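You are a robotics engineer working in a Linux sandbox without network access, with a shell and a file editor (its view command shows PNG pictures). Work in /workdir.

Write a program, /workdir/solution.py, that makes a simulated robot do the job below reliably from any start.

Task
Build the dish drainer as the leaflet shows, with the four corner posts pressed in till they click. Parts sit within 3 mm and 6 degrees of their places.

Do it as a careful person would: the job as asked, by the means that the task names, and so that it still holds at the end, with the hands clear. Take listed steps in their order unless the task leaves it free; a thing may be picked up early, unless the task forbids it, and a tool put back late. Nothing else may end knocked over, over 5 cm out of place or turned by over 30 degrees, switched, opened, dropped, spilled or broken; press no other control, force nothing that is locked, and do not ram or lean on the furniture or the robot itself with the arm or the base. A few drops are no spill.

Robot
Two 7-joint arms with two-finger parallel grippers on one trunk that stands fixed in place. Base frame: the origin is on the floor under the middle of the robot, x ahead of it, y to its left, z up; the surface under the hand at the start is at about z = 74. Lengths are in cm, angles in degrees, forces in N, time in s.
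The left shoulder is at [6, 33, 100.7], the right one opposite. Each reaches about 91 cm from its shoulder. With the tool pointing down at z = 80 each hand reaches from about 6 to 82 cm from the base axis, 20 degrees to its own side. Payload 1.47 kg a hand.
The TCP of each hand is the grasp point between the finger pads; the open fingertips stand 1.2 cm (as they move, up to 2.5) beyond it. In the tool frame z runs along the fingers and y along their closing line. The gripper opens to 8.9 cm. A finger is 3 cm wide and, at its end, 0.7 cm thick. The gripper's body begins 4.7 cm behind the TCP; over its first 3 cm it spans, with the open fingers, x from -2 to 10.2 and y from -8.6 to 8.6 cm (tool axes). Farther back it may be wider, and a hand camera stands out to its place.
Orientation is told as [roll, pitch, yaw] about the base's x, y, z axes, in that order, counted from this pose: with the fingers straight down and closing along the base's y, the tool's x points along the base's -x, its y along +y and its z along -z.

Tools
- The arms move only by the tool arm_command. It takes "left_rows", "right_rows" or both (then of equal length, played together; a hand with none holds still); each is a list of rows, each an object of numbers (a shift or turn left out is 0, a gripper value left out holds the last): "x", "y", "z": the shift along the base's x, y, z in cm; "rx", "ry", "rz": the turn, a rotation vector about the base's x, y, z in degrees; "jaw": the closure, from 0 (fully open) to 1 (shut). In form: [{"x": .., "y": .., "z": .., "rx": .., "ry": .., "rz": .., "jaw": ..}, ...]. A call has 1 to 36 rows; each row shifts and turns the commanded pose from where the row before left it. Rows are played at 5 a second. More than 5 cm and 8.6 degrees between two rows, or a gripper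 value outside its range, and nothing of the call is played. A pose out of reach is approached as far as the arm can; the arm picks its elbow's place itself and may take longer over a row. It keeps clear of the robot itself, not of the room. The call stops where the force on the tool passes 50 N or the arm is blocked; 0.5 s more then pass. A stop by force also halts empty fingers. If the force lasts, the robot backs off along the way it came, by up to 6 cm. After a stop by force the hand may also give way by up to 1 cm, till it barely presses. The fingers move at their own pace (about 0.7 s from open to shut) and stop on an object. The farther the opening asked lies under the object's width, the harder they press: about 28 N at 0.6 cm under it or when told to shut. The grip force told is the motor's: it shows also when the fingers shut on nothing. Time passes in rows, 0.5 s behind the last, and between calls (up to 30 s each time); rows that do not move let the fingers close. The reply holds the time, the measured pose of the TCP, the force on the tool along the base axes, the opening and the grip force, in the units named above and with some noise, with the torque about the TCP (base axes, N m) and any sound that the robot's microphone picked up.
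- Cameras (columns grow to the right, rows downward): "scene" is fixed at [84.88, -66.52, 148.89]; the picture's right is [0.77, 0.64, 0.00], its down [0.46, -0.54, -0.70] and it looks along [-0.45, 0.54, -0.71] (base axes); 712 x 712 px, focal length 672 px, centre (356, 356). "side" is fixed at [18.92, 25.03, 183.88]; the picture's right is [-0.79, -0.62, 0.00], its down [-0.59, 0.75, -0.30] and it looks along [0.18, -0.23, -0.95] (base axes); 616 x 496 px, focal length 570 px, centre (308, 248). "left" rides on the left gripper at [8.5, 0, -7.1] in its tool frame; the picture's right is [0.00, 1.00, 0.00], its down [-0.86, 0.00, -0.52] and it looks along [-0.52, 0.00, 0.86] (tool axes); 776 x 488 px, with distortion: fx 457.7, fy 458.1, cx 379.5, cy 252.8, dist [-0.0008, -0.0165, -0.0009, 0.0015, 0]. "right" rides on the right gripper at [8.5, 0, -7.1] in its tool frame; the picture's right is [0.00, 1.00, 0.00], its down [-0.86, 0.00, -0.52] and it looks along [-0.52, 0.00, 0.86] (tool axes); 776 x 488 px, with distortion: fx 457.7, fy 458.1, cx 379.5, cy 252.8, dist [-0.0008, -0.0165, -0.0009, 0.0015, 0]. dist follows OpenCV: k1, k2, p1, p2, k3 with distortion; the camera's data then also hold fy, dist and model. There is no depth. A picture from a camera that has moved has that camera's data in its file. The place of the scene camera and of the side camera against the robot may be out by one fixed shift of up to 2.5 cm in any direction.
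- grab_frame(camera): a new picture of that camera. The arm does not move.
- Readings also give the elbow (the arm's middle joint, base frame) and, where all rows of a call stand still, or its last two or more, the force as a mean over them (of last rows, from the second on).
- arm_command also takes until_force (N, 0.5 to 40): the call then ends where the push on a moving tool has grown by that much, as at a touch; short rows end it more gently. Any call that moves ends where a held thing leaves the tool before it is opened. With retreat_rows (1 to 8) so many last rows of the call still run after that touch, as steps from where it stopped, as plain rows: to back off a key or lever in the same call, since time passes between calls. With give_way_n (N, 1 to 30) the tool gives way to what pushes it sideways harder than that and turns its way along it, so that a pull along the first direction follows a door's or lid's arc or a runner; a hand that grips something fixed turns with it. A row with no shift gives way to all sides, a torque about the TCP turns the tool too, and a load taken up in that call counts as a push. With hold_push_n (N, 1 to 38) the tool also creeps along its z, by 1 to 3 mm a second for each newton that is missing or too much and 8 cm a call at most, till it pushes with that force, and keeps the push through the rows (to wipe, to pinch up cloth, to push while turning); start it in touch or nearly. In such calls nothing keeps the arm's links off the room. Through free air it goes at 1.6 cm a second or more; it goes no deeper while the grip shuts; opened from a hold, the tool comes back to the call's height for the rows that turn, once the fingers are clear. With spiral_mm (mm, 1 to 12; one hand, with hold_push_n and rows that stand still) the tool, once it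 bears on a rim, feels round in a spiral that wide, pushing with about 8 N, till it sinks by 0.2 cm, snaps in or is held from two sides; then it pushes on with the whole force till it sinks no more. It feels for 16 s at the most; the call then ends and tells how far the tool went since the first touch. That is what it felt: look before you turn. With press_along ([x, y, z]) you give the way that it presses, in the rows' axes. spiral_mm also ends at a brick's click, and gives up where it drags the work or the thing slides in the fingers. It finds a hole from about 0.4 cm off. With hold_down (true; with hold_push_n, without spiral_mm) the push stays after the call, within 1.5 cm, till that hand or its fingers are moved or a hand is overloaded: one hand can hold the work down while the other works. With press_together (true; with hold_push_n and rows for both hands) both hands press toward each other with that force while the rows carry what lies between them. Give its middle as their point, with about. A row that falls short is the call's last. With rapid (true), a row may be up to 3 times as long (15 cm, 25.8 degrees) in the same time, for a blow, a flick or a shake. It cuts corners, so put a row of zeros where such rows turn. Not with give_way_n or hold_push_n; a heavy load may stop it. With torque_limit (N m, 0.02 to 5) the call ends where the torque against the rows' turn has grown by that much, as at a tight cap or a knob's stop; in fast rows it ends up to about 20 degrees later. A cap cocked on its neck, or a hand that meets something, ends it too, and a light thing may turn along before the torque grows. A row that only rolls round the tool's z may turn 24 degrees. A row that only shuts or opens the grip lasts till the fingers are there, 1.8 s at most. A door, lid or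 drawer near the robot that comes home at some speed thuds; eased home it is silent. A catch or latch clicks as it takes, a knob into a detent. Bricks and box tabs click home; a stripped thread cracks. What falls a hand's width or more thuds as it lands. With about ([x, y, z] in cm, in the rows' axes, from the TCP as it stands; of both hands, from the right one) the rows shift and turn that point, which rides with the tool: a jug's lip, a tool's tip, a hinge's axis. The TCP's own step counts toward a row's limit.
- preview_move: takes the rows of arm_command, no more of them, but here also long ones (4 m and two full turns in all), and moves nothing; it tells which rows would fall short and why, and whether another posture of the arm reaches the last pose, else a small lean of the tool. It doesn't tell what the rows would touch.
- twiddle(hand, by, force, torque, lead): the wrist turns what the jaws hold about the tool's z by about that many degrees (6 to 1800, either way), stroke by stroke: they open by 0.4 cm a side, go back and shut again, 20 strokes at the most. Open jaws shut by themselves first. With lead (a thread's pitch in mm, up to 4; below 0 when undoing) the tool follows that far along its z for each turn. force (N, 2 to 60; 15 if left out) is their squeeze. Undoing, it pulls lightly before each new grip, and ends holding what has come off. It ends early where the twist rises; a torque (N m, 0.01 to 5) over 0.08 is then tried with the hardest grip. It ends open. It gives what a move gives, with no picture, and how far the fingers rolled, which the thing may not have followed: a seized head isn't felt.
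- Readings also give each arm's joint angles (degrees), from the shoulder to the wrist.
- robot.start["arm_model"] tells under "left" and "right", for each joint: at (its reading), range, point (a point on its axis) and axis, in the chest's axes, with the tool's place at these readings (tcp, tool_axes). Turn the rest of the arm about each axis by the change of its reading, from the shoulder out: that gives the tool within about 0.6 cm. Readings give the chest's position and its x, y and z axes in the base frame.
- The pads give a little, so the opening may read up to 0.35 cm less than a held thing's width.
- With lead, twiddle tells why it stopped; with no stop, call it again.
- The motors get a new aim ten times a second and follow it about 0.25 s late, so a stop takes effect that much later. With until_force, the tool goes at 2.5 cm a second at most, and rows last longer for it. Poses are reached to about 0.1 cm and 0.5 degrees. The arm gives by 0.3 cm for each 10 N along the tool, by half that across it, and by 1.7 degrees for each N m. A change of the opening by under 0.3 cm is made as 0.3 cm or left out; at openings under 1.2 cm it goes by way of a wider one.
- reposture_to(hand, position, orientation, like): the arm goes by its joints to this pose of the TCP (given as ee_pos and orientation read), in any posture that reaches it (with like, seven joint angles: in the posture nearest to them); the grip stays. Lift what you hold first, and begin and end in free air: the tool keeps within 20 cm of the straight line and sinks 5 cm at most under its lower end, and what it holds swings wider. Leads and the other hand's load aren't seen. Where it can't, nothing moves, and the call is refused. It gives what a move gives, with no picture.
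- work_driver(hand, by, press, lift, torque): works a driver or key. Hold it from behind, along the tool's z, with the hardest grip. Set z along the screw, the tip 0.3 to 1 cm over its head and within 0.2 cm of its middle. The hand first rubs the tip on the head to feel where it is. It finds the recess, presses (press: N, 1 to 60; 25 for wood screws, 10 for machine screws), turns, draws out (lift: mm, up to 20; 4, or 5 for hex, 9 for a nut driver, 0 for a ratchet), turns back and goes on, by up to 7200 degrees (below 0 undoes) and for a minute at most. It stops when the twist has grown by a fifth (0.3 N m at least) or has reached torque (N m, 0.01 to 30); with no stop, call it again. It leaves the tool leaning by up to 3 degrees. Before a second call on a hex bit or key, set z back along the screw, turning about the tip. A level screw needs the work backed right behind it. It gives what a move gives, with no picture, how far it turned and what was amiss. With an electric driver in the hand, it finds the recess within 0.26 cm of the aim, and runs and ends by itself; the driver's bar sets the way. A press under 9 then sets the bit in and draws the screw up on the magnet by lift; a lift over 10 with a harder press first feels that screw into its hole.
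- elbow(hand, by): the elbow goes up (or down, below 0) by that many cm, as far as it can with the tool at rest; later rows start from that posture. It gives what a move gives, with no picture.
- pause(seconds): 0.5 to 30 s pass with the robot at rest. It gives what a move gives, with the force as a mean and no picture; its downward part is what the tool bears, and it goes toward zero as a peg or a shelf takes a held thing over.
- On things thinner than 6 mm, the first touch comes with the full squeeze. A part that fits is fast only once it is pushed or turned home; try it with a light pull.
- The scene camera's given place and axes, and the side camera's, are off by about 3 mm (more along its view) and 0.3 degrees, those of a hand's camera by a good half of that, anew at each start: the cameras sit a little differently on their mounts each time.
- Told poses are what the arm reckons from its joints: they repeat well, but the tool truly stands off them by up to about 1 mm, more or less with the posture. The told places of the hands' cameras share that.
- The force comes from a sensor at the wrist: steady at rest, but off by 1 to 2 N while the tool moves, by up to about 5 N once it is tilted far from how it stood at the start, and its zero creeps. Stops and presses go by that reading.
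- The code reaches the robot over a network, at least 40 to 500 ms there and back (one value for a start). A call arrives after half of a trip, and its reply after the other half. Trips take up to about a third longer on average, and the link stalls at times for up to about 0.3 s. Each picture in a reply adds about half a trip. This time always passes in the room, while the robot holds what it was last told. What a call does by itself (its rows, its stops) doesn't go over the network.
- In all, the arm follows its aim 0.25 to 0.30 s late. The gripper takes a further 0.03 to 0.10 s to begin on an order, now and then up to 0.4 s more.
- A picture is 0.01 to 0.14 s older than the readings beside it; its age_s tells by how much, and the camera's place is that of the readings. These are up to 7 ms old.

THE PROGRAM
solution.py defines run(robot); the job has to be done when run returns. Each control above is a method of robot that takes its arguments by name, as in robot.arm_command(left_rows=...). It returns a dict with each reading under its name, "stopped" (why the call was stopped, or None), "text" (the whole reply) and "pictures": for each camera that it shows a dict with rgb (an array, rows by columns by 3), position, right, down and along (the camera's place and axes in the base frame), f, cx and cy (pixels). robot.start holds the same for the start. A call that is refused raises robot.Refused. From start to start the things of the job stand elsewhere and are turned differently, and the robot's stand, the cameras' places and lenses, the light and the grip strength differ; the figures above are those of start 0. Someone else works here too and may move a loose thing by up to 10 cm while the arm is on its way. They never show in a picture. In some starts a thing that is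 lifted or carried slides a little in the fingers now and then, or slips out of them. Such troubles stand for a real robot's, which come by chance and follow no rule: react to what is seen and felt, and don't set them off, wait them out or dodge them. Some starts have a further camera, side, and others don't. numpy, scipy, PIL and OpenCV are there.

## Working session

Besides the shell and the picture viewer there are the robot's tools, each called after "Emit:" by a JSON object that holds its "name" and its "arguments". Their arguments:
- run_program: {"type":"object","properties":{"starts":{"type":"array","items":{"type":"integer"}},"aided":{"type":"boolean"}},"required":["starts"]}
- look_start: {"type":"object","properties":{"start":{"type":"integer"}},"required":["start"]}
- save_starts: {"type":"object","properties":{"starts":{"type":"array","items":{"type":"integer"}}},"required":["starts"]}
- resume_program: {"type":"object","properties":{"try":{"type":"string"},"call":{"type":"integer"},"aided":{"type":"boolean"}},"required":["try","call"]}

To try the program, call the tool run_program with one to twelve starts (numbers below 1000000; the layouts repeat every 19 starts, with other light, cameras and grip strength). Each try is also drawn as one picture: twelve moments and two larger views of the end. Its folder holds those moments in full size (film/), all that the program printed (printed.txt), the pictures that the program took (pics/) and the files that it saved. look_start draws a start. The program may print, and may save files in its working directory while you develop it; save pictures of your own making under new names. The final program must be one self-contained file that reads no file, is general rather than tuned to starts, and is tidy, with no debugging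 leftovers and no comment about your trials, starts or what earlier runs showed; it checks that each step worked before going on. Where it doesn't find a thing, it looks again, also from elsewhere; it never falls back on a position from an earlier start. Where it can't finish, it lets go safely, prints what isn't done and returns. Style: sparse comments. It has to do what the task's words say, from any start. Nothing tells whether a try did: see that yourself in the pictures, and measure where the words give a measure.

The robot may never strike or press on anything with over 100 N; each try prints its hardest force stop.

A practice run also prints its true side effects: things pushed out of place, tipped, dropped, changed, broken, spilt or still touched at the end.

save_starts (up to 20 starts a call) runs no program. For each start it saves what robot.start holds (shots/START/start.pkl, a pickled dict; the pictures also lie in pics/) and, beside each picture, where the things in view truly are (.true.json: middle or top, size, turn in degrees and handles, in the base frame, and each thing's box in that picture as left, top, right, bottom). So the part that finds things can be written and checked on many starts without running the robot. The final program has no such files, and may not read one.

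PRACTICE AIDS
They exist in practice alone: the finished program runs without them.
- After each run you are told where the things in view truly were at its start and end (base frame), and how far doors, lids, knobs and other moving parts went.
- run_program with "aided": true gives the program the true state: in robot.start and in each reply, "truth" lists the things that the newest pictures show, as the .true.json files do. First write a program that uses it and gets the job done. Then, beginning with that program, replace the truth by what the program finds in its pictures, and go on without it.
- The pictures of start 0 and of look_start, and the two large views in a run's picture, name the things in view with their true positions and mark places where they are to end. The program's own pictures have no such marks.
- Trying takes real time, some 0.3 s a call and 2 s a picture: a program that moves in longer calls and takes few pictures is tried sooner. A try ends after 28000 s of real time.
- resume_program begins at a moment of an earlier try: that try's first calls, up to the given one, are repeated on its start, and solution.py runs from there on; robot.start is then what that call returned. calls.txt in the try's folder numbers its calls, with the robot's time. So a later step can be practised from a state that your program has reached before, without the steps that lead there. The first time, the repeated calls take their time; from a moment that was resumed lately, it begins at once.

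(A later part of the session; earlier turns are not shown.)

```bash
cd /workdir && cat src/10_geom.py src/20_shapes.py
```

```text
"""Builds the dish drainer: every part is located by fitting its edge model to hand-camera
pictures, carried by whichever arm can reach, and inserted under sight and touch."""
import functools
import itertools
from collections import namedtuple

import cv2
import numpy as np
from scipy import fft
from scipy.optimize import linear_sum_assignment
from scipy.spatial.transform import Rotation

EX, EY, EZ = np.eye(3)
TABLE = 74.0


# ---------------------------------------------------------------- frames

def frame(p=(0, 0, 0), yaw=0., pitch=0., roll=0.):
    T = np.eye(4)
    T[:3, :3] = Rotation.from_euler('xyz', [roll, pitch, yaw], degrees=True).as_matrix()
    T[:3, 3] = p
    return T


def twist(v):
    T = np.eye(4)
    T[:3, :3] = Rotation.from_rotvec(v[3:]).as_matrix()
    T[:3, 3] = v[:3]
    return T


def untwist(T):
    return np.r_[T[:3, 3], Rotation.from_matrix(T[:3, :3]).as_rotvec()]


def inv(T):
    U = np.eye(4)
    U[:3, :3] = T[:3, :3].T
    U[:3, 3] = -T[:3, :3].T @ T[:3, 3]
    return U


def put(T, p):
    return np.asarray(p, float) @ T[:3, :3].T + T[:3, 3]


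def shifted(T, d):
    U = T.copy()
    U[:3, 3] += d
    return U


def turned(T, R, point):
    """T turned by R about a point, both given in the frame that T stands in."""
    return frame(point) @ R @ frame(np.negative(point)) @ T


def norm(v):
    return np.linalg.norm(v, axis=-1)


def unit(v):
    v = np.asarray(v, float)
    return v / np.maximum(norm(v), 1e-9)[..., None]


def yaw_of(T):
    return np.degrees(np.arctan2(T[1, 0], T[0, 0]))


def angle(a, b):
    return np.degrees(np.arccos(np.clip(unit(a) @ unit(b), -1, 1)))


def wrap(a):
    return (a + 180.) % 360. - 180.


def along(a, b):
    """A frame midway between a and b whose z runs from a to b."""
    z = unit(np.subtract(b, a))
    x = unit(np.cross(EY if abs(z[1]) < .9 else EX, z))
    T = np.eye(4)
    T[:3] = np.c_[x, np.cross(z, x), z, np.add(a, b) / 2]
    return T


class Solids:
    """Boxes and cylinders: frames, half sizes, roundness and the body that each belongs to."""

    def __init__(self, items):
        self.items = items
        self.T = np.array([i[0] for i in items]).reshape(-1, 4, 4)
        self.half = np.array([i[1] for i in items]).reshape(-1, 3)
        self.round = np.array([i[2] for i in items], bool)
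        self.owner = np.array([id(i[3]) for i in items])

    def near(self, p, radius):
        keep = self.distance(np.array([p])).min(0) < radius if self.items else []
        return Solids([i for i, k in zip(self.items, keep) if k])

    def distance(self, P):
        q = np.abs(np.einsum('mji,nmj->nmi', self.T[:, :3, :3], P[:, None] - self.T[:, :3, 3], optimize=True))
        q[:, self.round, 0] = np.hypot(q[:, self.round, 0], q[:, self.round, 1])
        q[:, self.round, 1] = 0
        q -= self.half
        return norm(np.maximum(q, 0)) + np.minimum(q.max(-1), 0)

    def least(self, P, limit):
        """Each point's distance to the nearest solid, told exactly only where it is under limit."""
        extent = np.einsum('mij,mj->mi', np.abs(self.T[:, :3, :3]), self.half) + limit
        close = (np.abs(P[:, None] - self.T[:, :3, 3]) < extent).all(2).any(1)
        gap = np.full(len(P), float(limit))
        if close.any():
            gap[close] = self.distance(P[close]).min(1)
        return gap

    def hide(self, P, eye, own, margin=.08):
        """Which of the points P on the body own cannot be seen from eye."""
        hidden = np.zeros(len(P), bool)
        to, span = self.T[:, :3, 3] - eye, norm(P - eye)
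        d = (P - eye) / span[:, None]
        n, m = np.nonzero((to ** 2).sum(1) - (d @ to.T) ** 2 < (norm(self.half) + 2 * margin) ** 2)
        h = self.half[m] + np.where(self.owner[m] == id(own), -.025, margin)[:, None]
        o = np.einsum('kji,kj->ki', self.T[m, :3, :3], P[n] - self.T[m, :3, 3])
        v = np.einsum('kji,kj->ki', self.T[m, :3, :3], -d[n]) + 1e-9
        t0, t1 = (-h - o) / v, (h - o) / v
        lo, hi = np.minimum(t0, t1), np.maximum(t0, t1)
        k = self.round[m]
        a, b = (v[k, :2] ** 2).sum(1), (o[k, :2] * v[k, :2]).sum(1)
        root = np.sqrt(np.maximum(b * b - a * ((o[k, :2] ** 2).sum(1) - h[k, 0] ** 2), 0))
        lo[k, :2], hi[k, :2] = ((-b - root) / a)[:, None], ((-b + root) / a)[:, None]
        hidden[n[np.minimum(hi.min(1), span[n]) > np.maximum(lo.max(1), .3) + 1e-6]] = True
        return hidden


# ---------------------------------------------------------------- the parts

class Shape:
    """Edge samples and solids of a part; its origin is the middle of its underside and z is up.
    A sample is a point and a tangent. It may tell the way to its brighter side; on a rounded
    outline it has a signed radius and may tell which way that outline faces."""

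    def __init__(self):
        self.rows, self.solids = [], []

    def edge(self, P, tangent, bright=0., radius=0., facing=0.):
        n = np.ones((len(P), 3))
        self.rows.append(np.c_[P, n * unit(tangent), n * bright, n * facing, n[:, 0] * radius])

    def line(self, a, b, step=.4, **marks):
        n = max(2, round(norm(np.subtract(b, a)) / step))
        self.edge(a + np.outer((np.arange(n) + .5) / n, np.subtract(b, a)), np.subtract(b, a), **marks)

    def circle(self, x, y, z, r, bright=0, n=16):
        a = (np.arange(n) + .5) * 2 * np.pi / n
        out = np.c_[np.cos(a), np.sin(a), 0 * a]
        self.edge((x, y, z) + r * out, np.cross(EZ, out), bright * out)

    def outline(self, x, y, z, hx, hy, corner=0., bright=0, step=.4):
        a, b, q = hx - corner, hy - corner, np.radians([15, 45, 75])
        for s, t in SIGNS:
            self.line((x + s * hx, y, z), (x + s * hx, y + t * b, z), step, bright=bright * s * EX)
            self.line((x, y + t * hy, z), (x + s * a, y + t * hy, z), step, bright=bright * t * EY)
            if corner:
                out = np.c_[s * np.cos(q), t * np.sin(q), 0 * q]
                self.edge((x + s * a, y + t * b, z) + corner * out, np.cross(EZ, out), bright * out)

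    def box(self, x, y, z0, z1, hx, hy, is_round=False):
        self.solids.append((frame((x, y, (z0 + z1) / 2)), (hx, hy, (z1 - z0) / 2), is_round))

    def walls(self, x, z0, z1, hx, hy, thick):
        for s in (-1, 1):
            self.box(x + s * (hx - thick / 2), 0, z0, z1, thick / 2, hy)
            self.box(x, s * (hy - thick / 2), z0, z1, hx, thick / 2)

    def block(self, x, y, z0, z1, hx, hy, foot=True, step=.4):
        self.box(x, y, z0, z1, hx, hy)
        for z in (z1, z0)[:1 + foot]:
            self.outline(x, y, z, hx, hy, step=step)
        for s, t in SIGNS:
            self.line((x + s * hx, y + t * hy, z0), (x + s * hx, y + t * hy, z1), step)

    def bevel(self, a, b, r, facing, step=.4):
        for s in (-r, r):
            self.line(a, b, step, radius=s, facing=unit(facing))

    def rod(self, a, b, r, step=.25):
        self.solids.append((along(a, b), (r, r, norm(np.subtract(b, a)) / 2), True))
        self.bevel(a, b, r, (0, 0, 0), step)

    def done(self):
        E = np.vstack(self.rows)
        self.P, self.tangent, self.bright, self.facing, self.radius = E[:, :3], E[:, 3:6], E[:, 6:9], E[:, 9:12], E[:, 12]
        self.skin = np.vstack([put(F, box_skin(np.multiply(half, (.85, .85, 1) if is_round else 1), .7))
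                               for F, half, is_round in self.solids])
        self.middle = (self.skin.min(0) + self.skin.max(0)) / 2
        return self

    def lowest(self, T):
        def bottom(F, half, is_round):
            slope = np.abs(F[2, :3])
            return F[2, 3] - slope[2] * half[2] - (half[0] * norm(slope[:2]) if is_round else slope[:2] @ half[:2])
        return min(bottom(T @ F, half, is_round) for F, half, is_round in self.solids)


def box_skin(half, step):
    """Points spread over the surface of a box."""
    P = np.stack(np.meshgrid(*(np.linspace(-h, h, int(np.ceil(2 * h / step)) + 1) for h in half)), -1).reshape(-1, 3)
    return P[(np.abs(P) > np.subtract(half, 1e-6)).any(1)]


SIGNS = list(itertools.product((-1, 1), repeat=2))
FLOOR, SOCKET_TOP, PIN_TOP, FRAME_TOP = .72, 2.45, 2.12, 1.89
SOCKET_X, SOCKET_Y, RUNNER_X, RUNNER_Y, FRAME_X = 12.2, 8.2, -3.2, 4., 9.4
HOOP_HOLES, PEG_HOLES, SHOULDER = (np.arange(6) - 2.5) * 2.5, (-4.5, 4.5), 6.6


def base_shape():
    s = Shape()
    s.box(0, 0, 0, FLOOR, 14, 10)
    s.walls(0, 0, 1.98, 14, 10, .28)
    s.outline(0, 0, 1.98, 14, 10, 1.24, step=.8)
    s.outline(0, 0, 1.98, 13.72, 9.72, .96, 1, .8)
    s.walls(FRAME_X, 0, FRAME_TOP, 2.86, 4.61, .3)
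    s.outline(FRAME_X, 0, FRAME_TOP, 2.86, 4.61, bright=-1)
    s.outline(FRAME_X, 0, FRAME_TOP, 2.56, 4.31, bright=1)
    for i, j in SIGNS:
        x, y = i * SOCKET_X, j * SOCKET_Y
        s.box(x, y, 0, SOCKET_TOP, 1.1, 1.1, True)
        s.circle(x, y, SOCKET_TOP, 1.1, -1, 32)
        s.circle(x, y, SOCKET_TOP, .715, 1, 32)
        x, y = RUNNER_X + i * 7.9, j * RUNNER_Y
        s.rod((x, y, FLOOR + .1), (x, y, PIN_TOP - .35), .4)
        s.circle(x, y, PIN_TOP, .24, -1, 10)
    return s.done()


def bar_shape(hx, hy, height, holes):
    s = Shape()
    s.block(0, 0, 0, height, hx, hy)
    for (x, r), z in itertools.product(holes, (0, height)):
        s.circle(x, 0, z, r, 1, 14)
    return s.done()


def hoop_shape():
    s = Shape()
    a = np.radians(np.arange(0, 181, 15))
    path = np.vstack([(0, 4, .3), np.c_[0 * a, 4.01 * np.cos(a), 4.05 + 4.01 * np.sin(a)], (0, -4, .3)])
    for p, q in zip(path, path[1:]):
        s.rod(p, q, .3, .35)
    for y in (-4, 4):
        s.circle(0, y, 0, .16, n=12)
    return s.done()


def holder_shape():
    s = Shape()
    a, b = 1.8, 3.55
    s.box(0, 0, 0, 7.9, 2.47, b)
    s.box(0, 0, 0, 7.9, a, 4.22)
    s.outline(0, 0, 8.5, 2.19, 3.94, .26, 1)
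    for i in (-1, 1):
        s.box(i * 2.37, 0, 7.9, 8.4, .08, b)
        s.box(0, i * 4.12, 7.9, 8.4, a, .08)
        for z, r, up in ((8.37, .13, 1), (.3, .3, -1)):
            s.bevel((i * (2.5 - r), -b, z), (i * (2.5 - r), b, z), r, (i, 0, up))
            s.bevel((-a, i * (4.25 - r), z), (a, i * (4.25 - r), z), r, (0, i, up))
    for i, j in SIGNS:
        s.box(i * a, j * b, 0, 7.9, .68, .68, True)
        s.bevel((i * a, j * b, .3), (i * a, j * b, 8.2), .7, (i, j, 0))
        for k in (-1, 1):
            s.line((i * 1.98, j * .32 + k * .13, 8.08), (i * 2.2, j * .32 + k * .13, 8.08), .08, bright=-k * EY)
    return s.done()


def divider_shape():
    s = Shape()
    s.block(0, 0, 0, 9.85, 2.125, .15, step=.3)
    return s.done()


def post_shape():
    s = Shape()
    s.rod((0, 0, .2), (0, 0, SHOULDER), .7)
    s.rod((0, 0, SHOULDER), (0, 0, 7.75), .4)
    s.circle(0, 0, .2, .7, n=24)
    s.circle(0, 0, SHOULDER, .7, n=24)
    s.circle(0, 0, 8.1, .24, n=10)
    return s.done()


def peg_shape():
    s = Shape()
    s.rod((0, 0, .35), (0, 0, 1.2), .4)
    s.rod((0, 0, 1.2), (0, 0, 5.22), .63)
    s.rod((0, 0, 5.22), (0, 0, 6.2), .65)
    for z, r, n in ((0, .24, 12), (1.2, .63, 20), (5.22, .65, 20), (6.4, .45, 14)):
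        s.circle(0, 0, z, r, n=n)
    return s.done()


def board_shape(hx, hy, bars):
    s = Shape()
    s.block(0, 0, 0, 1, hx, hy, False, .8)
    for x, y, top, bx, by in bars:
        s.block(x, y, 1, top, bx, by, False, .6)
    return s.done()


def leaflet_shape():
    """The leaflet on its stand; its origin is the middle of its lower edge."""
    s = Shape()
    s.box(9.5, 0, 0, .2, 9.5, 21)
    s.solids.append((frame(pitch=32) @ frame((.3, 0, 15)), (.3, 21.5, 15), False))
    s.line((0, -21, .1), (0, 21, .1), bright=EX)
    return s.done()


SHAPES = dict(
    base=base_shape(), hoop=hoop_shape(), holder=holder_shape(), divider=divider_shape(), post=post_shape(), peg=peg_shape(),
    runner=bar_shape(8.8, 1., 1.6, [(-7.9, .4), (7.9, .4)] + [(x, .315) for x in HOOP_HOLES]),
    rail=bar_shape(13.5, .9, 1.4, [(x, .425) for x in (-SOCKET_X, SOCKET_X) + PEG_HOLES]),
    leaflet=leaflet_shape(),
    tray=board_shape(14.48, 14, [(0, 10.8, 3., 12.5, 1.4), (0, 5.5, 2.6, 12.5, 1.1), (-7, -1, 3.2, 1.2, 2.8)]),
    rack=board_shape(14.48, 13, [(4, 0, 3.42, .9, 12), (12, 0, 3.42, .9, 12)]))


BARS = ('runner', 'rail')


class Body:
    """A thing in the room; its pose is kept against its parent (another body, a hand or the room)."""

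    def __init__(self, kind, local, parent=None):
        self.kind, self.local, self.parent = kind, local, parent

    @property
    def shape(self):
        return SHAPES[self.kind]

    def pose(self, view=None):
        return self.local if self.parent is None else self.parent.pose(view) @ self.local

    def middle(self):
        return put(self.pose(), self.shape.middle)

    def attach(self, parent):
        T = self.pose()
        self.parent = parent
        self.local = T if parent is None else inv(parent.pose()) @ T

    def line(self):
        return [self] + (self.parent.line() if isinstance(self.parent, Body) else [])

    def solids(self, view=None):
        T = self.pose(view)
        return [(T @ F, half, is_round, self) for F, half, is_round in self.shape.solids]


def finger_reach(width):
    """How far the fingertips stand beyond the TCP at this opening."""
    return np.interp(width, (0, 1.5, 3, 4.5, 6, 7.5, 8.9), (2.5, 2.52, 2.48, 2.35, 2.12, 1.75, 1.2))


def hand_boxes(width):
    """The gripper as boxes in the tool frame, each as its x, y and z range."""
    w, tip = width / 2, finger_reach(width)
    out, low = np.interp(width, (0, 3, 6, 8.9), (5.3, 6.5, 7.8, 8.7)), np.interp(width, (0, 3, 6, 8.9), (3.6, 4., 4.8, 6.))
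    half = [(1.55, w, w + .7, tip - 3.9, tip), (.8, w + .7, w + 1.3, tip - 3.9, tip - .8),
            (1.5, w, w + 1.75, tip - 7.3, tip - 3.9), (.75, w + 1.7, w + 2.8, tip - 7.3, tip - 4.9),
            (.75, w + 2.7, out, -low - 3.5, -low + .4)]
    boxes = [(-x, x, *sorted((s * y0, s * y1)), z0, z1) for x, y0, y1, z0, z1 in half for s in (-1, 1)]
    return boxes + [(-2.8, 3., -5., 5., -9., -4.5), (-3.8, 3.8, -5., 5., -20., -9.), (-5.9, -3., -2.2, 2.2, -11.8, -7.9),
                    (7.2, 10.9, -1.8, 1.8, -9.8, -6.2), (3., 8., -.6, .6, -12.5, -9.)]


def hand_solids(T, width):
    return [(T @ frame(np.reshape(b, (3, 2)).mean(1)), np.diff(np.reshape(b, (3, 2))).ravel() / 2, False, None)
            for b in hand_boxes(width)]


@functools.cache
def hand_skin(width):
    """Points on the gripper and the clearance that each of them needs."""
    skins = [put(T, box_skin(half, .5 if i < 4 else 1.4)) for i, (T, half, _, _) in enumerate(hand_solids(np.eye(4), width))]
    return np.vstack(skins), np.concatenate([np.full(len(P), .11 if i < 4 else .6) for i, P in enumerate(skins)])
```

```bash
cd /workdir && cat src/30_fit.py src/40_find.py
```

```text
# ---------------------------------------------------------------- pictures and edge fitting

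class View:
    """One undistorted picture, with the hands as they stood. The camera is told @ lens.local."""

    def __init__(self, picture, lens, hands):
        self.K = np.array([[picture['f'], 0, picture['cx']], [0, picture.get('fy', picture['f']), picture['cy']], [0, 0, 1.]])
        rgb = np.ascontiguousarray(picture['rgb'], np.float32)
        self.size = rgb.shape[1::-1]
        grid = cv2.initUndistortRectifyMap(self.K, np.array(picture.get('dist', [0] * 5), float), None, self.K, self.size, cv2.CV_32F)
        rgb = cv2.remap(rgb, *grid, cv2.INTER_CUBIC, borderMode=cv2.BORDER_REPLICATE)
        light = rgb @ np.float32([.3, .55, .15])
        warm = cv2.GaussianBlur(rgb[..., 0] - rgb[..., 2], (0, 0), .9)
        self.image = cv2.GaussianBlur(np.dstack([light, warm]), (0, 0), .7)
        self.told, self.lens, self.hands = told_camera(picture), lens, hands
        self.slack = Body(None, np.eye(4))

    def camera(self):
        return shifted(self.told @ self.lens.local, self.slack.local[:3, 3])

    def project(self, P):
        c = put(inv(self.camera()), P)
        z = np.maximum(c[..., 2:], 1e-3)
        return c[..., :2] / z * self.K.diagonal()[:2] + self.K[:2, 2], c

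    def inside(self, uv, pad=3):
        return ((uv > pad) & (uv < np.array(self.size) - 1 - pad)).all(-1)

    def sample(self, uv):
        uv = uv.astype(np.float32)
        return cv2.remap(self.image, uv[..., 0], uv[..., 1], cv2.INTER_CUBIC, borderMode=cv2.BORDER_REPLICATE)

    def blockers(self, bodies):
        hands = [s for T, w in self.hands.values() for s in hand_solids(T, w) if norm(s[0][:3, 3] - self.told[:3, 3]) > 5]
        return Solids([s for b in bodies for s in b.solids(self)] + hands)


def told_camera(picture):
    T = np.eye(4)
    T[:3, :3] = Rotation.from_matrix(np.c_[picture['right'], picture['down'], picture['along']]).as_matrix()
    T[:3, 3] = picture['position']
    return T


class Edges:
    """The samples of one body that show in one view, and the picture's edges near each of them."""

    def __init__(self, view, body, blockers):
        self.view, self.body, self.index = view, body, np.arange(len(body.shape.P))
        P, tangent, _ = self.world()
        eye = view.camera()[:3, 3]
        uv, c = view.project(P)
        s, T = body.shape, body.pose(view)
        faces = (unit(put(inv(T), P) - s.P) * s.facing).sum(1) >= .68 * norm(s.facing)
        k = np.flatnonzero(faces & view.inside(uv) & (c[:, 2] > 3) & (norm(np.cross(tangent, unit(eye - P))) > .2))
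        self.index = k[~blockers.hide(P[k], eye, body)]

    def world(self):
        s, k, T = self.body.shape, self.index, self.body.pose(self.view)
        P, tangent = put(T, s.P[k]), s.tangent[k] @ T[:3, :3].T
        across = unit(np.cross(tangent, self.view.camera()[:3, 3] - P))
        return P + across * s.radius[k, None], tangent, s.bright[k] @ T[:3, :3].T

    def search(self, reach):
        """Finds the four strongest edges across each sample, within reach (cm) of it."""
        P, tangent, bright = self.world()
        uv, c = self.view.project(P)
        t = unit(self.view.project(P + .01 * tangent)[0] - uv)
        self.normal = t[:, ::-1] * (1, -1)
        sign = np.sign(((self.view.project(P + .01 * bright)[0] - uv) * self.normal).sum(1))[:, None]
        self.scale = self.view.K[0, 0] / c[:, 2]
        n = int(min(40, reach * self.scale.max() + 3) * 2)
        s = np.arange(-n, n + 1) / 2
        profile = sum(self.view.sample((uv + o * t)[:, None] + s[:, None] * self.normal[:, None]) for o in (-1.2, 0, 1.2)) / 3
        g = profile[:, 2:] - profile[:, :-2]
        power = np.hypot(g[..., 0], .8 * g[..., 1]) * np.where(sign * g[..., 0] < 0, .15, 1)
        power /= 1.5 + .025 * profile[:, 1:-1, 0]
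        a, b, d = power[:, :-2], power[:, 1:-1], power[:, 2:]
        peak = np.where((b > a) & (b >= d), b, 0)
        best = np.argsort(-peak, axis=1)[:, :4]
        place = s[2:-2] + .25 * (a - d) / np.minimum(a - 2 * b + d, -1e-6)
        self.place = np.take_along_axis(place, best, 1) + (uv * self.normal).sum(1)[:, None]
        strength = np.take_along_axis(peak, best, 1) ** 2
        self.strength = strength / (1.5 + strength)

    def match(self, spread):
        """Each sample's way to its edge (pixels), its weight, and how that way changes as the point moves."""
        P = self.world()[0]
        uv, c = self.view.project(P)
        off = self.place - (uv * self.normal).sum(1)[:, None]
        sigma = np.maximum(spread * self.scale, .55)[:, None]
        w = self.strength * np.exp(-.5 * (off / sigma) ** 2)
        total = w.sum(1) + 1e-9
        nf = self.normal * self.view.K.diagonal()[:2] / c[:, 2:]
        slope = np.c_[nf, -(nf * c[:, :2]).sum(1) / c[:, 2]] @ self.view.camera()[:3, :3].T
        return P, (w * off).sum(1) / total, total / (total + .3) / sigma[:, 0] ** 2, slope

    def support(self):
        off = self.place - (self.view.project(self.world()[0])[0] * self.normal).sum(1)[:, None]
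        return (self.strength * np.exp(-.5 * (off / np.maximum(.035 * self.scale, 1.)[:, None]) ** 2)).max(1)


class Free:
    """Lets a body move in a fit, by about shift (cm) and turn (degrees) along and about the axes of
    pivot, a frame in the body's own coordinates."""

    def __init__(self, body, shift, turn, pivot=np.eye(4)):
        self.body, self.pivot, self.start, self.x = body, pivot, body.local.copy(), np.zeros(6)
        self.sigma = np.r_[np.ones(3) * shift, np.radians(np.ones(3) * turn)] + 1e-5

    def step(self, dx):
        self.x += dx
        self.body.local = self.start @ self.pivot @ twist(self.x) @ inv(self.pivot)

    def slopes(self, edges, P, slope):
        view = edges.view
        if self.body is view.slack:
            return np.c_[-slope, 0 * slope]
        if self.body is view.lens:
            F, slope = view.camera(), -slope
        elif self.body in edges.body.line():
            F = self.body.pose(view) @ self.pivot
        else:
            return None
        return np.c_[slope @ F[:3, :3], np.cross(P - F[:3, 3], slope) @ F[:3, :3]]


def fit(views, bodies, free, scene, reach=.4):
    """Moves the free bodies till the edges of bodies lie on those in the views. Returns for each body
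    the share of its visible samples that found an edge, and their number."""
    spreads = [s for s in (1., .6, .35, .2, .12, .07) if s < reach] + [.04, .02]
    prior = np.concatenate([f.sigma for f in free]) ** -2 if free else None
    for stage, spread in enumerate(spreads if free else spreads[-1:]):
        if stage == 0 or spread in (.2, .04):
            sets = []
            for view in views:
                blockers = view.blockers(scene)
                sets += [e for e in (Edges(view, b, blockers) for b in bodies) if len(e.index) > 3]
        for e in sets:
            e.search(2.5 * spread)
        for _ in range(4 if free else 0):
            H, g = np.diag(prior), -prior * np.concatenate([f.x for f in free])
            for e in sets:
                P, off, weight, slope = e.match(spread)
                blocks = [(i, J) for i, J in enumerate(f.slopes(e, P, slope) for f in free) if J is not None]
                if blocks:
                    k = np.concatenate([np.arange(6) + 6 * i for i, _ in blocks])
                    J = np.hstack([J for _, J in blocks])
                    JW = J.T * weight * .3
                    H[np.ix_(k, k)] += JW @ J
                    g[k] += JW @ off
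            for f, dx in zip(free, np.linalg.solve(H, g).reshape(-1, 6)):
                f.step(dx)
    found = {b: np.concatenate([e.support() for e in sets if e.body is b] + [[]]) for b in bodies}
    return {b: (s.mean() if len(s) else 0., len(s)) for b, s in found.items()}


# ---------------------------------------------------------------- searching the table

CELL = .2


class TopView:
    """Pictures laid flat at chosen heights: how edges run there and how much it looks like wood.
    What the hands or the known bodies cover is left out."""

    def __init__(self, views, centre, half, known):
        self.views, self.known, self.levels = views, known, {}
        self.corner = np.subtract(centre[:2], half)
        self.shape = np.ceil(2 * np.ones(2) * half / CELL).astype(int)
        self.padded = [fft.next_fast_len(n + 120, True) for n in self.shape]

    def clear(self, view, z):
        mask = np.ones(view.size[::-1], np.uint8)
        for T, half, _, _ in view.blockers(self.known).items:
            P = put(T, np.array(list(itertools.product(*zip(np.negative(half) - .1, np.add(half, .1))))))
            uv, c = view.project(P)
            if P[:, 2].max() > z and c[:, 2].min() > 1:
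                cv2.fillConvexPoly(mask, cv2.convexHull(uv.round().astype(np.int32)), 0)
        return mask

    def level(self, z):
        if z not in self.levels:
            P = np.dstack([np.moveaxis(np.indices(self.shape), 0, -1) * CELL + self.corner, np.full(self.shape, z)])
            total = np.zeros((*self.shape, 5), np.float32)
            for view in self.views:
                uv, c = view.project(P)
                uv = uv.clip(-9, 9999).astype(np.float32)
                seen = cv2.remap(self.clear(view, z), uv[..., 0], uv[..., 1], cv2.INTER_NEAREST) * (c[..., 2] > 3)
                flat = cv2.remap(cv2.GaussianBlur(view.image, (0, 0), .8), uv[..., 0], uv[..., 1], cv2.INTER_LINEAR)
                light = np.maximum(flat[..., 0], 0) + 25
                flat = np.dstack([np.log(light), flat[..., 1] / light])
                gx, gy = np.gradient(flat, axis=(0, 1))
                xx, xy, yy = (gx * gx).sum(-1), (gx * gy).sum(-1), (gy * gy).sum(-1)
                runs = cv2.GaussianBlur(np.dstack([xx - yy, 2 * xy]) / (xx + yy + .06 ** 2)[..., None], (0, 0), .8)
                total += np.dstack([runs, flat, np.ones(self.shape)]) * cv2.erode(seen, np.ones((3, 3)))[..., None]
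            seen = np.minimum(total[..., 4:], 1)
            field = total[..., :4] / (total[..., 4:] + 1e-3)
            around = cv2.GaussianBlur(np.dstack([field[..., 2:], seen]), (0, 0), 12)
            field[..., 2:] += (1 - seen) * around[..., :2] / (around[..., 2:] + 1e-4)
            self.levels[z] = fft.rfft2(np.moveaxis(field, -1, 0), self.padded)
        return self.levels[z]

    def score(self, plan, yaw, tone):
        """How well a plan, turned by yaw, fits with its middle on each cell."""
        P, across, inner, outer, top = plan

        def stamp(points, values):
            grid = np.zeros(self.padded, np.float32)
            np.add.at(grid, tuple((put(frame(yaw=yaw), points)[:, :2] / -CELL).round().astype(int).T), values)
            return fft.rfft2(grid)

        def cells(spectrum):
            return fft.irfft2(spectrum, self.padded)[:self.shape[0], :self.shape[1]]

        heights, turn, edges = np.round(P[:, 2]), 2 * (across + np.radians(yaw)), 0
        for z in np.unique(heights):
            k = heights == z
            field = self.level(round(P[k, 2].mean(), 1))
            edges += field[0] * stamp(P[k], np.cos(turn[k])) + field[1] * stamp(P[k], np.sin(turn[k]))
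        if not tone:
            return cells(edges) / len(P)
        field = self.level(top)
        step = stamp(np.vstack([inner, outer]), np.r_[np.full(len(inner), 1 / len(inner)), np.full(len(outer), -1 / len(outer))])
        contrast = cells((float(np.sign(tone)) * .4 * field[2] - field[3]) * step)
        return cells(edges) / len(P) + abs(tone) * contrast.clip(-1, .45)


def plan_of(kind, rest):
    """What shows from above of a part resting at the pose rest: level edges, inside and surroundings."""
    body = Body(kind, rest)
    s, solids = body.shape, Solids(body.solids())
    P, tangent = put(rest, s.P), s.tangent @ rest[:3, :3].T
    across = unit(np.cross(tangent, EZ))
    P = P + across * s.radius[:, None]
    sky = rest[:3, 3] + 1e4 * EZ
    k = (abs(tangent[:, 2]) < .3) & ~solids.hide(P, sky, body) & (P[:, 2] > P[:, 2].max() - 2.6)
    k &= ~Solids([(T, np.add(h, (.06, .06, 0)), r, o) for T, h, r, o in solids.items]).hide(P + .3 * EZ, sky, body)
    top = round(float(np.median(P[k, 2])), 1)
    lo, hi = P.min(0) - 1.2, P.max(0) + 1.2
    grid = np.stack(np.meshgrid(np.arange(lo[0], hi[0], CELL), np.arange(lo[1], hi[1], CELL), [top - .1]), -1).reshape(-1, 3)
    gap = np.minimum(solids.distance(grid), solids.distance(grid - .6 * EZ)).min(1)
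    return P[k], np.arctan2(across[k, 1], across[k, 0]), grid[gap < 0], grid[(gap > .35) & (gap < 1.1)], top


def propose(top, kind, rests, yaws, tone=0., count=4):
    """The best places for a part, as (score, pose). A rest is its pose when lying at x = y = 0."""
    found = []
    for rest in rests:
        plan = plan_of(kind, rest)
        scores = np.array([top.score(plan, yaw, tone) for yaw in yaws])
        best, pick = scores.max(0), scores.argmax(0)
        for _ in range(count):
            i, j = np.unravel_index(best.argmax(), best.shape)
            found.append((best[i, j], frame((*(top.corner + (i * CELL, j * CELL)), 0), yaws[pick[i, j]]) @ rest))
            best[max(0, i - 12):i + 13, max(0, j - 12):j + 13] = -9
    return sorted(found, key=lambda f: -f[0])


# Pitch and roll in which a part can lie, and whether it is lighter or darker than wood.
LYING = dict(runner=((0, 0), (0, 90)), rail=((0, 0), (0, 90)), holder=((0, 0), (90, 0), (0, 90)), hoop=((90, 0),),
             divider=((0, 90),), post=((90, 0),), peg=((90, 0),))
TONE = dict(runner=1, rail=-1, holder=-1, hoop=.5, divider=1, post=.5, peg=.3)


def resting(kind, pitch, roll, height):
    R = frame(pitch=pitch, roll=roll)
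    return shifted(R, np.r_[-put(R, SHAPES[kind].middle)[:2], height - SHAPES[kind].lowest(R)])


def loosely(body, shift, turn):
    return Free(body, shift, turn, frame(body.shape.middle))


def level(body, shift, turn):
    return Free(body, (shift, shift, 0), (0, 0, turn), inv(body.pose()) @ frame(body.middle()))


def rating(share, count):
    return share * count / (count + 20)


def sunk(shape, T, solids, depth):
    """The share of a part's surface that would lie inside other things."""
    return (solids.least(put(T, shape.skin), .1) < -depth).mean()


def flattened(shape, T, solids):
    """The pose like T in which a part lies flat on the table, in the base or on a board."""
    up = max(np.vstack([T[:3, :3].T, -T[:3, :3].T]), key=lambda axis: axis[2])
    T = turned(T, twist(np.r_[0, 0, 0, unit(np.cross(up, EZ)) * np.radians(angle(up, EZ))]), put(T, shape.middle))
    poses = [shifted(T, (TABLE + z - shape.lowest(T)) * EZ) for z in (0, FLOOR, 1)]
    return min(poses, key=lambda U: sunk(shape, U, solids, .05))


def settle_on(kind, T, views, known, reach):
    """Fits a loose part from the pose T: freely, rocked both ways and flat. Returns its rating and pose."""
    shape, found = SHAPES[kind], []
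    for rock in (0, -14, 14) if kind in BARS else (0,):
        body = Body(kind, T @ turned(np.eye(4), frame(roll=rock), shape.middle))
        for turn, span in (((0, 4, 4), reach), (6, .15)) if kind in BARS else ((10, reach),):
            score = rating(*fit(views, [body], [loosely(body, span, turn)], known + [body], span)[body])
        found.append((score, body.local))
    best = max(found, key=lambda f: f[0])
    body = Body(kind, flattened(shape, best[1], Solids([s for b in known for s in b.solids()])))
    if norm(body.middle() - put(best[1], shape.middle)) < .6:
        score = rating(*fit(views, [body], [level(body, .3, 3)], known + [body], .3)[body])
        if score > best[0] - .03:
            return score, body.local
    return best


def search(kind, views, centre, half, known):
    """The likeliest pose of a loose part near centre, with its rating."""
    shape, top, found = SHAPES[kind], TopView(views, centre, half, known), [(0., None)]
    solids = Solids([s for b in known for s in b.solids()])
    yaws = np.arange(0, 180, 3.) if kind in BARS else np.arange(0, 360, 6.)
    for lie in LYING[kind]:
        for score, start in propose(top, kind, [resting(kind, *lie, z) for z in (TABLE, TABLE + 1)], yaws, TONE[kind], 2)[:3]:
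            for yaw in (0, 180) if kind in ('post', 'peg', 'holder') and any(lie) else (0,):
                rated, T = settle_on(kind, turned(start, frame(yaw=yaw), put(start, shape.middle)), views, known, .7)
                dbg('  cand', kind, score, T, rated)
                if sunk(shape, T, solids, .2) < .05 and all(norm(b.middle() - put(T, shape.middle)) > 1.2 for b in known if b.kind == kind):
                    found.append((rated, T))
    return max(found, key=lambda f: f[0])
```

```bash
cd /workdir && cat src/50_arm.py src/60_plan.py
```

```text
# ---------------------------------------------------------------- the arms

UPRIGHT = np.diag([-1., 1., -1., 1.])
OPEN = 8.9


class Trouble(Exception):
    """A step did not go as planned."""


class Lost(Exception):
    """The job cannot go on."""


def lean_of(T):
    return unit(np.cross(T[:3, 2], EZ)) * np.radians(angle(T[:3, 2], -EZ))


def heading(T):
    """The tool's yaw with its lean taken out."""
    return np.degrees(np.arctan2(-T[1, 0] - T[0, 1], T[1, 1] - T[0, 0]))


def tool_at(state):
    """The tool's pose from position, heading and lean."""
    return shifted(twist(np.r_[0, 0, 0, state[4:]]) @ frame(yaw=state[3]) @ UPRIGHT, state[:3])


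class Arm:
    def __init__(self, robot, side, arms):
        self.robot, self.side, self.arms = robot, side, arms
        self.sign = 1 if side == 'left' else -1
        self.shoulder = np.add(robot.start['chest position'], robot.start['arm_model'][side]['point'][1])
        self.lens = Body(None, np.eye(4))
        self.read(robot.start)
        self.mount, self.looks = inv(self.T) @ told_camera(robot.start['pictures'][side]), 1
        self.limit, self.heard = 99., ''

    def read(self, reply):
        self.T = frame(reply[self.side + '_ee_pos'], *reply[self.side + '_orientation'][::-1]) @ UPRIGHT
        self.width = reply[self.side + '_grip_width']
        self.force = np.array(reply[self.side + '_contact_force'])
        self.elbow = reply[self.side + '_elbow'] - self.shoulder
        self.roll = 180 + self.sign * reply[self.side + '_joint angles'][6]

    def pose(self, view=None):
        return self.T if view is None else view.hands[self.side][0]

    def view(self, picture):
        return View(picture, self.lens, {a.side: (a.T, a.width) for a in self.arms})

    def look(self):
        """Takes a picture; the camera's place tells the hand's pose more finely than the readings do."""
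        picture = self.robot.grab_frame(camera=self.side)['pictures'][self.side]
        self.looks += 1
        self.mount = self.mount @ twist(untwist(inv(self.T @ self.mount) @ told_camera(picture)) / self.looks)
        self.T = told_camera(picture) @ inv(self.mount)
        return self.view(picture)

    def wrist(self, T):
        """The way from the shoulder to the wrist joint."""
        z = T[:3, 2]
        d = T[:3, 3] - 24.7 * z - self.shoulder
        return d - 7.6 * unit(d - (d @ z) * z)

    def bearing(self, T):
        d = self.wrist(T)
        return np.degrees(np.arctan2(d[1], d[0]))

    def spare(self, T):
        return 63.9 - norm(self.wrist(T))

    def winding(self, T):
        """How far the last joint stands from the middle of its range."""
        return wrap(heading(T) - self.bearing(T) - 180)

    def strain(self, T):
        """The cost of working at T and of lifting from there."""
        if T[2, 2] > -.52 or -self.sign * T[1, 3] > self.limit:
            return np.inf
        spare, winding = min(self.spare(T), self.spare(shifted(T, 7 * EZ))), abs(self.winding(T))
        return np.inf if spare < 0 or winding > 152 else max(0, 3 - spare) / 3 + max(0, winding - 70) / 60

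    def pulled_in(self, T):
        while self.spare(T) < 0 and T[0, 3] > 25:
            T = shifted(T, -.2 * unit(self.wrist(T) * (1, 1, 0)))
        return T

    def path(self, goal, step):
        """Poses on the straight way to goal; the hand turns the way round that its last joint allows."""
        a, b = (np.r_[T[:3, 3], heading(T), lean_of(T)] for T in (self.T, goal))
        if abs(wrap(b[3] - a[3])) < 8:
            b[3] = a[3] + wrap(b[3] - a[3])
        else:
            middle = self.bearing(self.T) + self.roll
            a[3], b[3] = middle + wrap(a[3] - middle), self.bearing(goal) + 180 + self.winding(goal)
        n = max(1, norm((b - a)[:3]) / step, (abs(b[3] - a[3]) + np.degrees(norm((b - a)[4:]))) / 8)
        return [tool_at(s) for s in np.linspace(a, b, int(np.ceil(n)) + 1)[1:]]

    def call(self, control, **arguments):
        reply = getattr(self.robot, control)(**arguments)
        for arm in self.arms:
            arm.read(reply)
        self.heard += str(reply.get('heard', ''))
        return reply['stopped']

    def follow(self, poses, step=4.5, **options):
        """Moves through the poses; returns why the move was stopped, or None. The arm aims in
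        steps of 1 mm and half a degree, so shifts are rounded and very small turns left out."""
        moves = np.array([np.r_[(B - A)[:3, 3], np.degrees(untwist(B @ inv(A))[3:])] for A, B in zip([self.T] + poses, poses)])
        moves[-1, :3] += moves[:, :3].sum(0).round(1) - moves[:, :3].sum(0)
        if np.abs(moves[:, 3:]).sum(0).max() < .3:
            moves[:, 3:] = 0
        rows = []
        for move in moves:
            n = int(np.ceil(max(norm(move[:3]) / step, norm(move[3:]) / 8.4, .1)))
            rows += [dict(zip(('x', 'y', 'z', 'rx', 'ry', 'rz'), map(float, move / n)))] * n
        for i in range(0, len(rows), 36):
            if stopped := self.call('arm_command', **{self.side + '_rows': rows[i:i + 36]}, **options):
                return stopped

    def shift(self, d, step=2., **options):
        return self.follow([shifted(self.T, d)], step, **options)

    def jaw(self, width):
        self.call('arm_command', **{self.side + '_rows': [dict(jaw=float(np.clip(1 - width / OPEN, 0, 1)))]})

    def feel_in(self, width):
        return self.call('arm_command', **{self.side + '_rows': [dict(z=0)] * 2}, hold_push_n=8, spiral_mm=width, press_along=[0, 0, -1])

    def raise_elbow(self):
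        """The elbow drifts sideways as the arm works, and could swing out into the room."""
        last = np.inf
        while 6 < (drift := abs(self.elbow @ unit(np.cross(EZ, self.wrist(self.T))))) < last - 1:
            last = drift
            self.call('elbow', hand=self.side, by=8)

    def fly(self, poses):
        """Follows a long way through free air, minding the elbow where the arm folds."""
        cuts = [i for i, T in enumerate(poses) if i == 0 or i % 3 == 0 and norm(self.wrist(T)[:2]) < 27]
        for i, j in zip(cuts, cuts[1:] + [len(poses)]):
            self.raise_elbow()
            if stopped := self.follow(poses[i:j]):
                raise Trouble(stopped)
        if norm((self.T - poses[-1])[:3, 3]) > 1 or norm(untwist(inv(self.T) @ poses[-1])[3:]) > .07:
            dbg('SHORT', self.T, poses[-1])
            raise Trouble('a pose was out of reach')


# ---------------------------------------------------------------- choosing grips

# A grasp holds the tool's pose on the part. A rough one only serves to pass the part on or set it
# down anew; for a shallow one the fingertips have to go right down to where the part lies.
Grasp = namedtuple('Grasp', 'cost pose width rough shallow')
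Plan = namedtuple('Plan', 'cost part slot arm grasp take leave opening', defaults=[None] * 7)


class Slot(Body):
    """A place for a part, which goes down by depth from where it first meets it.
    One without a parent is in the air, where the other hand takes the part over."""

    def __init__(self, kind, local, parent, depth=0.):
        super().__init__(kind, local, parent)
        self.depth = depth


@functools.cache
def symmetries(kind):
    flips = (0, 180) if kind in BARS + ('divider',) else (0,)
    return [turned(np.eye(4), frame(yaw=yaw, roll=flip), SHAPES[kind].middle)
            for yaw in range(0, 360, 15 if kind in ('post', 'peg') else 180) for flip in flips]


def apart(part, slot):
    """How far a part is from a place: the shift of its middle and its turn."""
    errors = (untwist(inv(slot.pose() @ S) @ part.pose()) for S in symmetries(part.kind))
    return norm(part.middle() - slot.middle()), min(np.degrees(norm(e[3:5 if part.kind in ('post', 'peg') else 6])) for e in errors)


@functools.cache
def bearings(kind):
    """The ways to hold a part out so that the two hands can meet on it, each from its own side."""
    found = []
    for tilt, R in itertools.product((45, 0), Rotation.create_group('O').as_rotvec()):
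        T = frame(roll=tilt) @ twist(np.r_[0, 0, 0, R]) @ frame(-SHAPES[kind].middle)
        if not any(np.allclose(T @ S, U, atol=.01) for S in symmetries(kind) for U in found):
            found.append(T)
    return found


@functools.cache
def grasps(kind):
    found = []

    def add(F, width, cost=0., depth=1.1, leans=(0, 12, 24, 35, 45, -12, -24, -40), rolls=(0,), rough=False):
        """The jaws close along F's y, and the fingertips come down to its origin."""
        for lean, roll in itertools.product(leans, rolls):
            a, b = np.radians(np.abs([lean, roll]))
            G = F @ frame((0, -roll / 130, depth * np.cos(a) + 1.5 * np.sin(a) + (width / 2 + 1.15) * np.sin(b)), 0, lean, roll)
            price = cost + (lean / 22) ** 2 * (1 if lean > 0 else 3) + (roll / 10) ** 2
            found.append(Grasp(price, G @ UPRIGHT @ frame((0, 0, depth - finger_reach(width))), width, rough, depth < .3 or roll != 0))

    def lying(F, width, cost=0., depth=.5, leans=(0, 12, 24, -12)):
        for yaw in (0, 180):
            add(F @ frame(yaw=yaw), width, cost, depth, leans, rough=True)

    if kind in BARS:
        hx, hy, hz = SHAPES[kind].solids[0][1]
        for x in np.array((0, -.3, .3, -.6, .6)) * hx:
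            for low in (.3, .7, 1.):
                add(frame((x, 0, low)), 2 * hy, abs(x) / 4 + 3 * (low - .3), .65)
            for low in (.4, 1.1):
                add(frame((x, low - hy, hz), roll=-90), 2 * hz, abs(x) / 8 + 2 * low, .65, (0, 12, 24, 35, -12), rough=True)
        for x in np.array((0, -.45, .45, -.86, .86)) * hx:
            add(frame((x, 0, .15)), 2 * hy, abs(x) / 4, .65, (0, 15, 30, 40), (-25, -20, -12, 12, 20, 25), True)
    elif kind == 'hoop':
        for lean in (0, 12, 24, 35, 45, -12, -24, -40):
            add(frame((0, 0, 7.55 - .012 * abs(lean)), 90), .6, leans=(lean,))
        for a, y in itertools.product((-25, 0, 30), (-4, 4)):
            leg = frame((0, 0, 4.05), roll=max(a, 0) * np.sign(y)) @ frame((-.18, y, min(a, 0) / 12), pitch=90)
            lying(leg, .6, abs(a) / 30, .2, (0, 8, 16, -8))
    elif kind == 'holder':
        add(frame((0, 0, 6), 90), 5.)
        lying(frame((0, 0, 2.6), 90) @ frame((1.8, 0, 0), pitch=90), 5., 0, 1.1)
        lying(frame((0, 0, 2.6), pitch=90), 8.5, 3, 1.1)
        lying(frame((0, 0, 2.5), 90, roll=180), 5., 0, 1.1)
    elif kind == 'divider':
        add(frame((0, 0, 8.1)), .3)
        lying(frame((0, 0, 4), 90) @ frame((-.03, 0, 0), pitch=90), 4.25, 0, .15, (0, 8, -8))
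    else:
        width, low, top = (1.4, 4.3, 5.4) if kind == 'post' else (1.3, 3.9, 4.8)
        add(frame((0, 0, low)), width)
        for z, cost in ((2, 0), (.9 if kind == 'post' else 1.3, 1), (top, 0)):
            lying(frame((.2 - width / 2, 0, z), pitch=90), width, cost)
    return sorted(found, key=lambda g: g.cost)


def release_width(grasp):
    return min(max(grasp.width + .8, 1.3), OPEN)


def way_out(T, in_air=False):
    """The direction in which open fingers slide off a part: straight back, or as nearly up as can be."""
    return -T[:3, 2] if in_air else unit(EZ - T[2, 1] * T[:3, 1])


class Planner:
    """Finds the arm and the grasp that suit both where a part is and where it is to go.
    giver tells the arm that holds the part out, if any, with its pose and opening."""

    def __init__(self, arms, solids, failed, giver=None):
        self.arms, self.solids, self.failed, self.giver = arms, solids, failed, giver
        self.choices, self.fits, self.around = (functools.cache(f) for f in (self._choices, self._fits, self._around))

    def in_air(self, body):
        return body.parent is None if isinstance(body, Slot) else bool(self.giver)

    def _choices(self, arm, body, g):
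        T, G = body.pose(), grasps(body.kind)[g].pose
        tools = [T @ S @ G for S in symmetries(body.kind)]
        costs = [(arm.strain(U), s) for s, U in enumerate(tools) if not self.in_air(body) or -arm.sign * U[1, 2] > .35]
        return sorted(c for c in costs if c[0] < np.inf)

    def _around(self, body):
        solids = [s for s in self.solids if s[3] is not body]
        if self.giver and not isinstance(body, Slot):
            solids += [(T, half + .35, False, None) for T, half, _, _ in hand_solids(*self.giver[1:])]
        return Solids(solids).near(body.middle(), 24)

    def _fits(self, body, g, s, width):
        T = body.pose() @ symmetries(body.kind)[s] @ grasps(body.kind)[g].pose
        skin, need = hand_skin(width)
        way = way_out(T, self.in_air(body))
        return not any((self.around(body).least(put(T, skin) + rise * way, .6) < need).any() for rise in (0, 1, 2.5, 5))

    def best(self, arm, body, g, widths):
        for extra, width in zip((0, 1.5), widths):
            for cost, s in self.choices(arm, body, g):
                if self.fits(body, g, s, width):
                    return cost + extra, symmetries(body.kind)[s] @ grasps(body.kind)[g].pose, width

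    def plan(self, part, slot, rough=False):
        found = Plan(np.inf)
        arms = [arm for arm in self.arms if not self.giver or arm is not self.giver[0]]
        for (g, grasp), arm in itertools.product(enumerate(grasps(part.kind)), arms):
            cost = grasp.cost + 2 * self.failed.count((part, arm, g))
            if cost >= found.cost or grasp.rough > rough or not self.choices(arm, part, g) or not self.choices(arm, slot, g):
                continue
            if cost + self.choices(arm, part, g)[0][0] + self.choices(arm, slot, g)[0][0] < found.cost:
                take = self.best(arm, part, g, np.minimum(grasp.width + np.array([1.7, .9]), OPEN))
                leave = take and self.best(arm, slot, g, (release_width(grasp),))
                if leave and cost + take[0] + leave[0] < found.cost:
                    found = Plan(cost + take[0] + leave[0], part, slot, arm, g, take[1], leave[1], take[2])
        return found

    def route(self, part, slot, spots, moves):
        """The first of so many moves that bring a part to its slot by way of spots, costed as a whole."""
        if moves == 1:
            return self.plan(part, slot)
        found = Plan(np.inf)
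        for first in sorted((self.plan(part, spot, True) for spot in spots), key=lambda p: p.cost):
            if first.cost < found.cost:
                spot, width = first.slot, grasps(part.kind)[first.grasp].width
                giver = (first.arm, spot.pose() @ first.leave, width) if spot.parent is None else None
                then = Planner(self.arms, [s for s in self.solids if s[3] is not part], [], giver)
                cost = first.cost + then.route(Body(part.kind, spot.pose()), slot, spots, moves - 1).cost
                found = min(found, first._replace(cost=cost), key=lambda p: p.cost)
        return found
```

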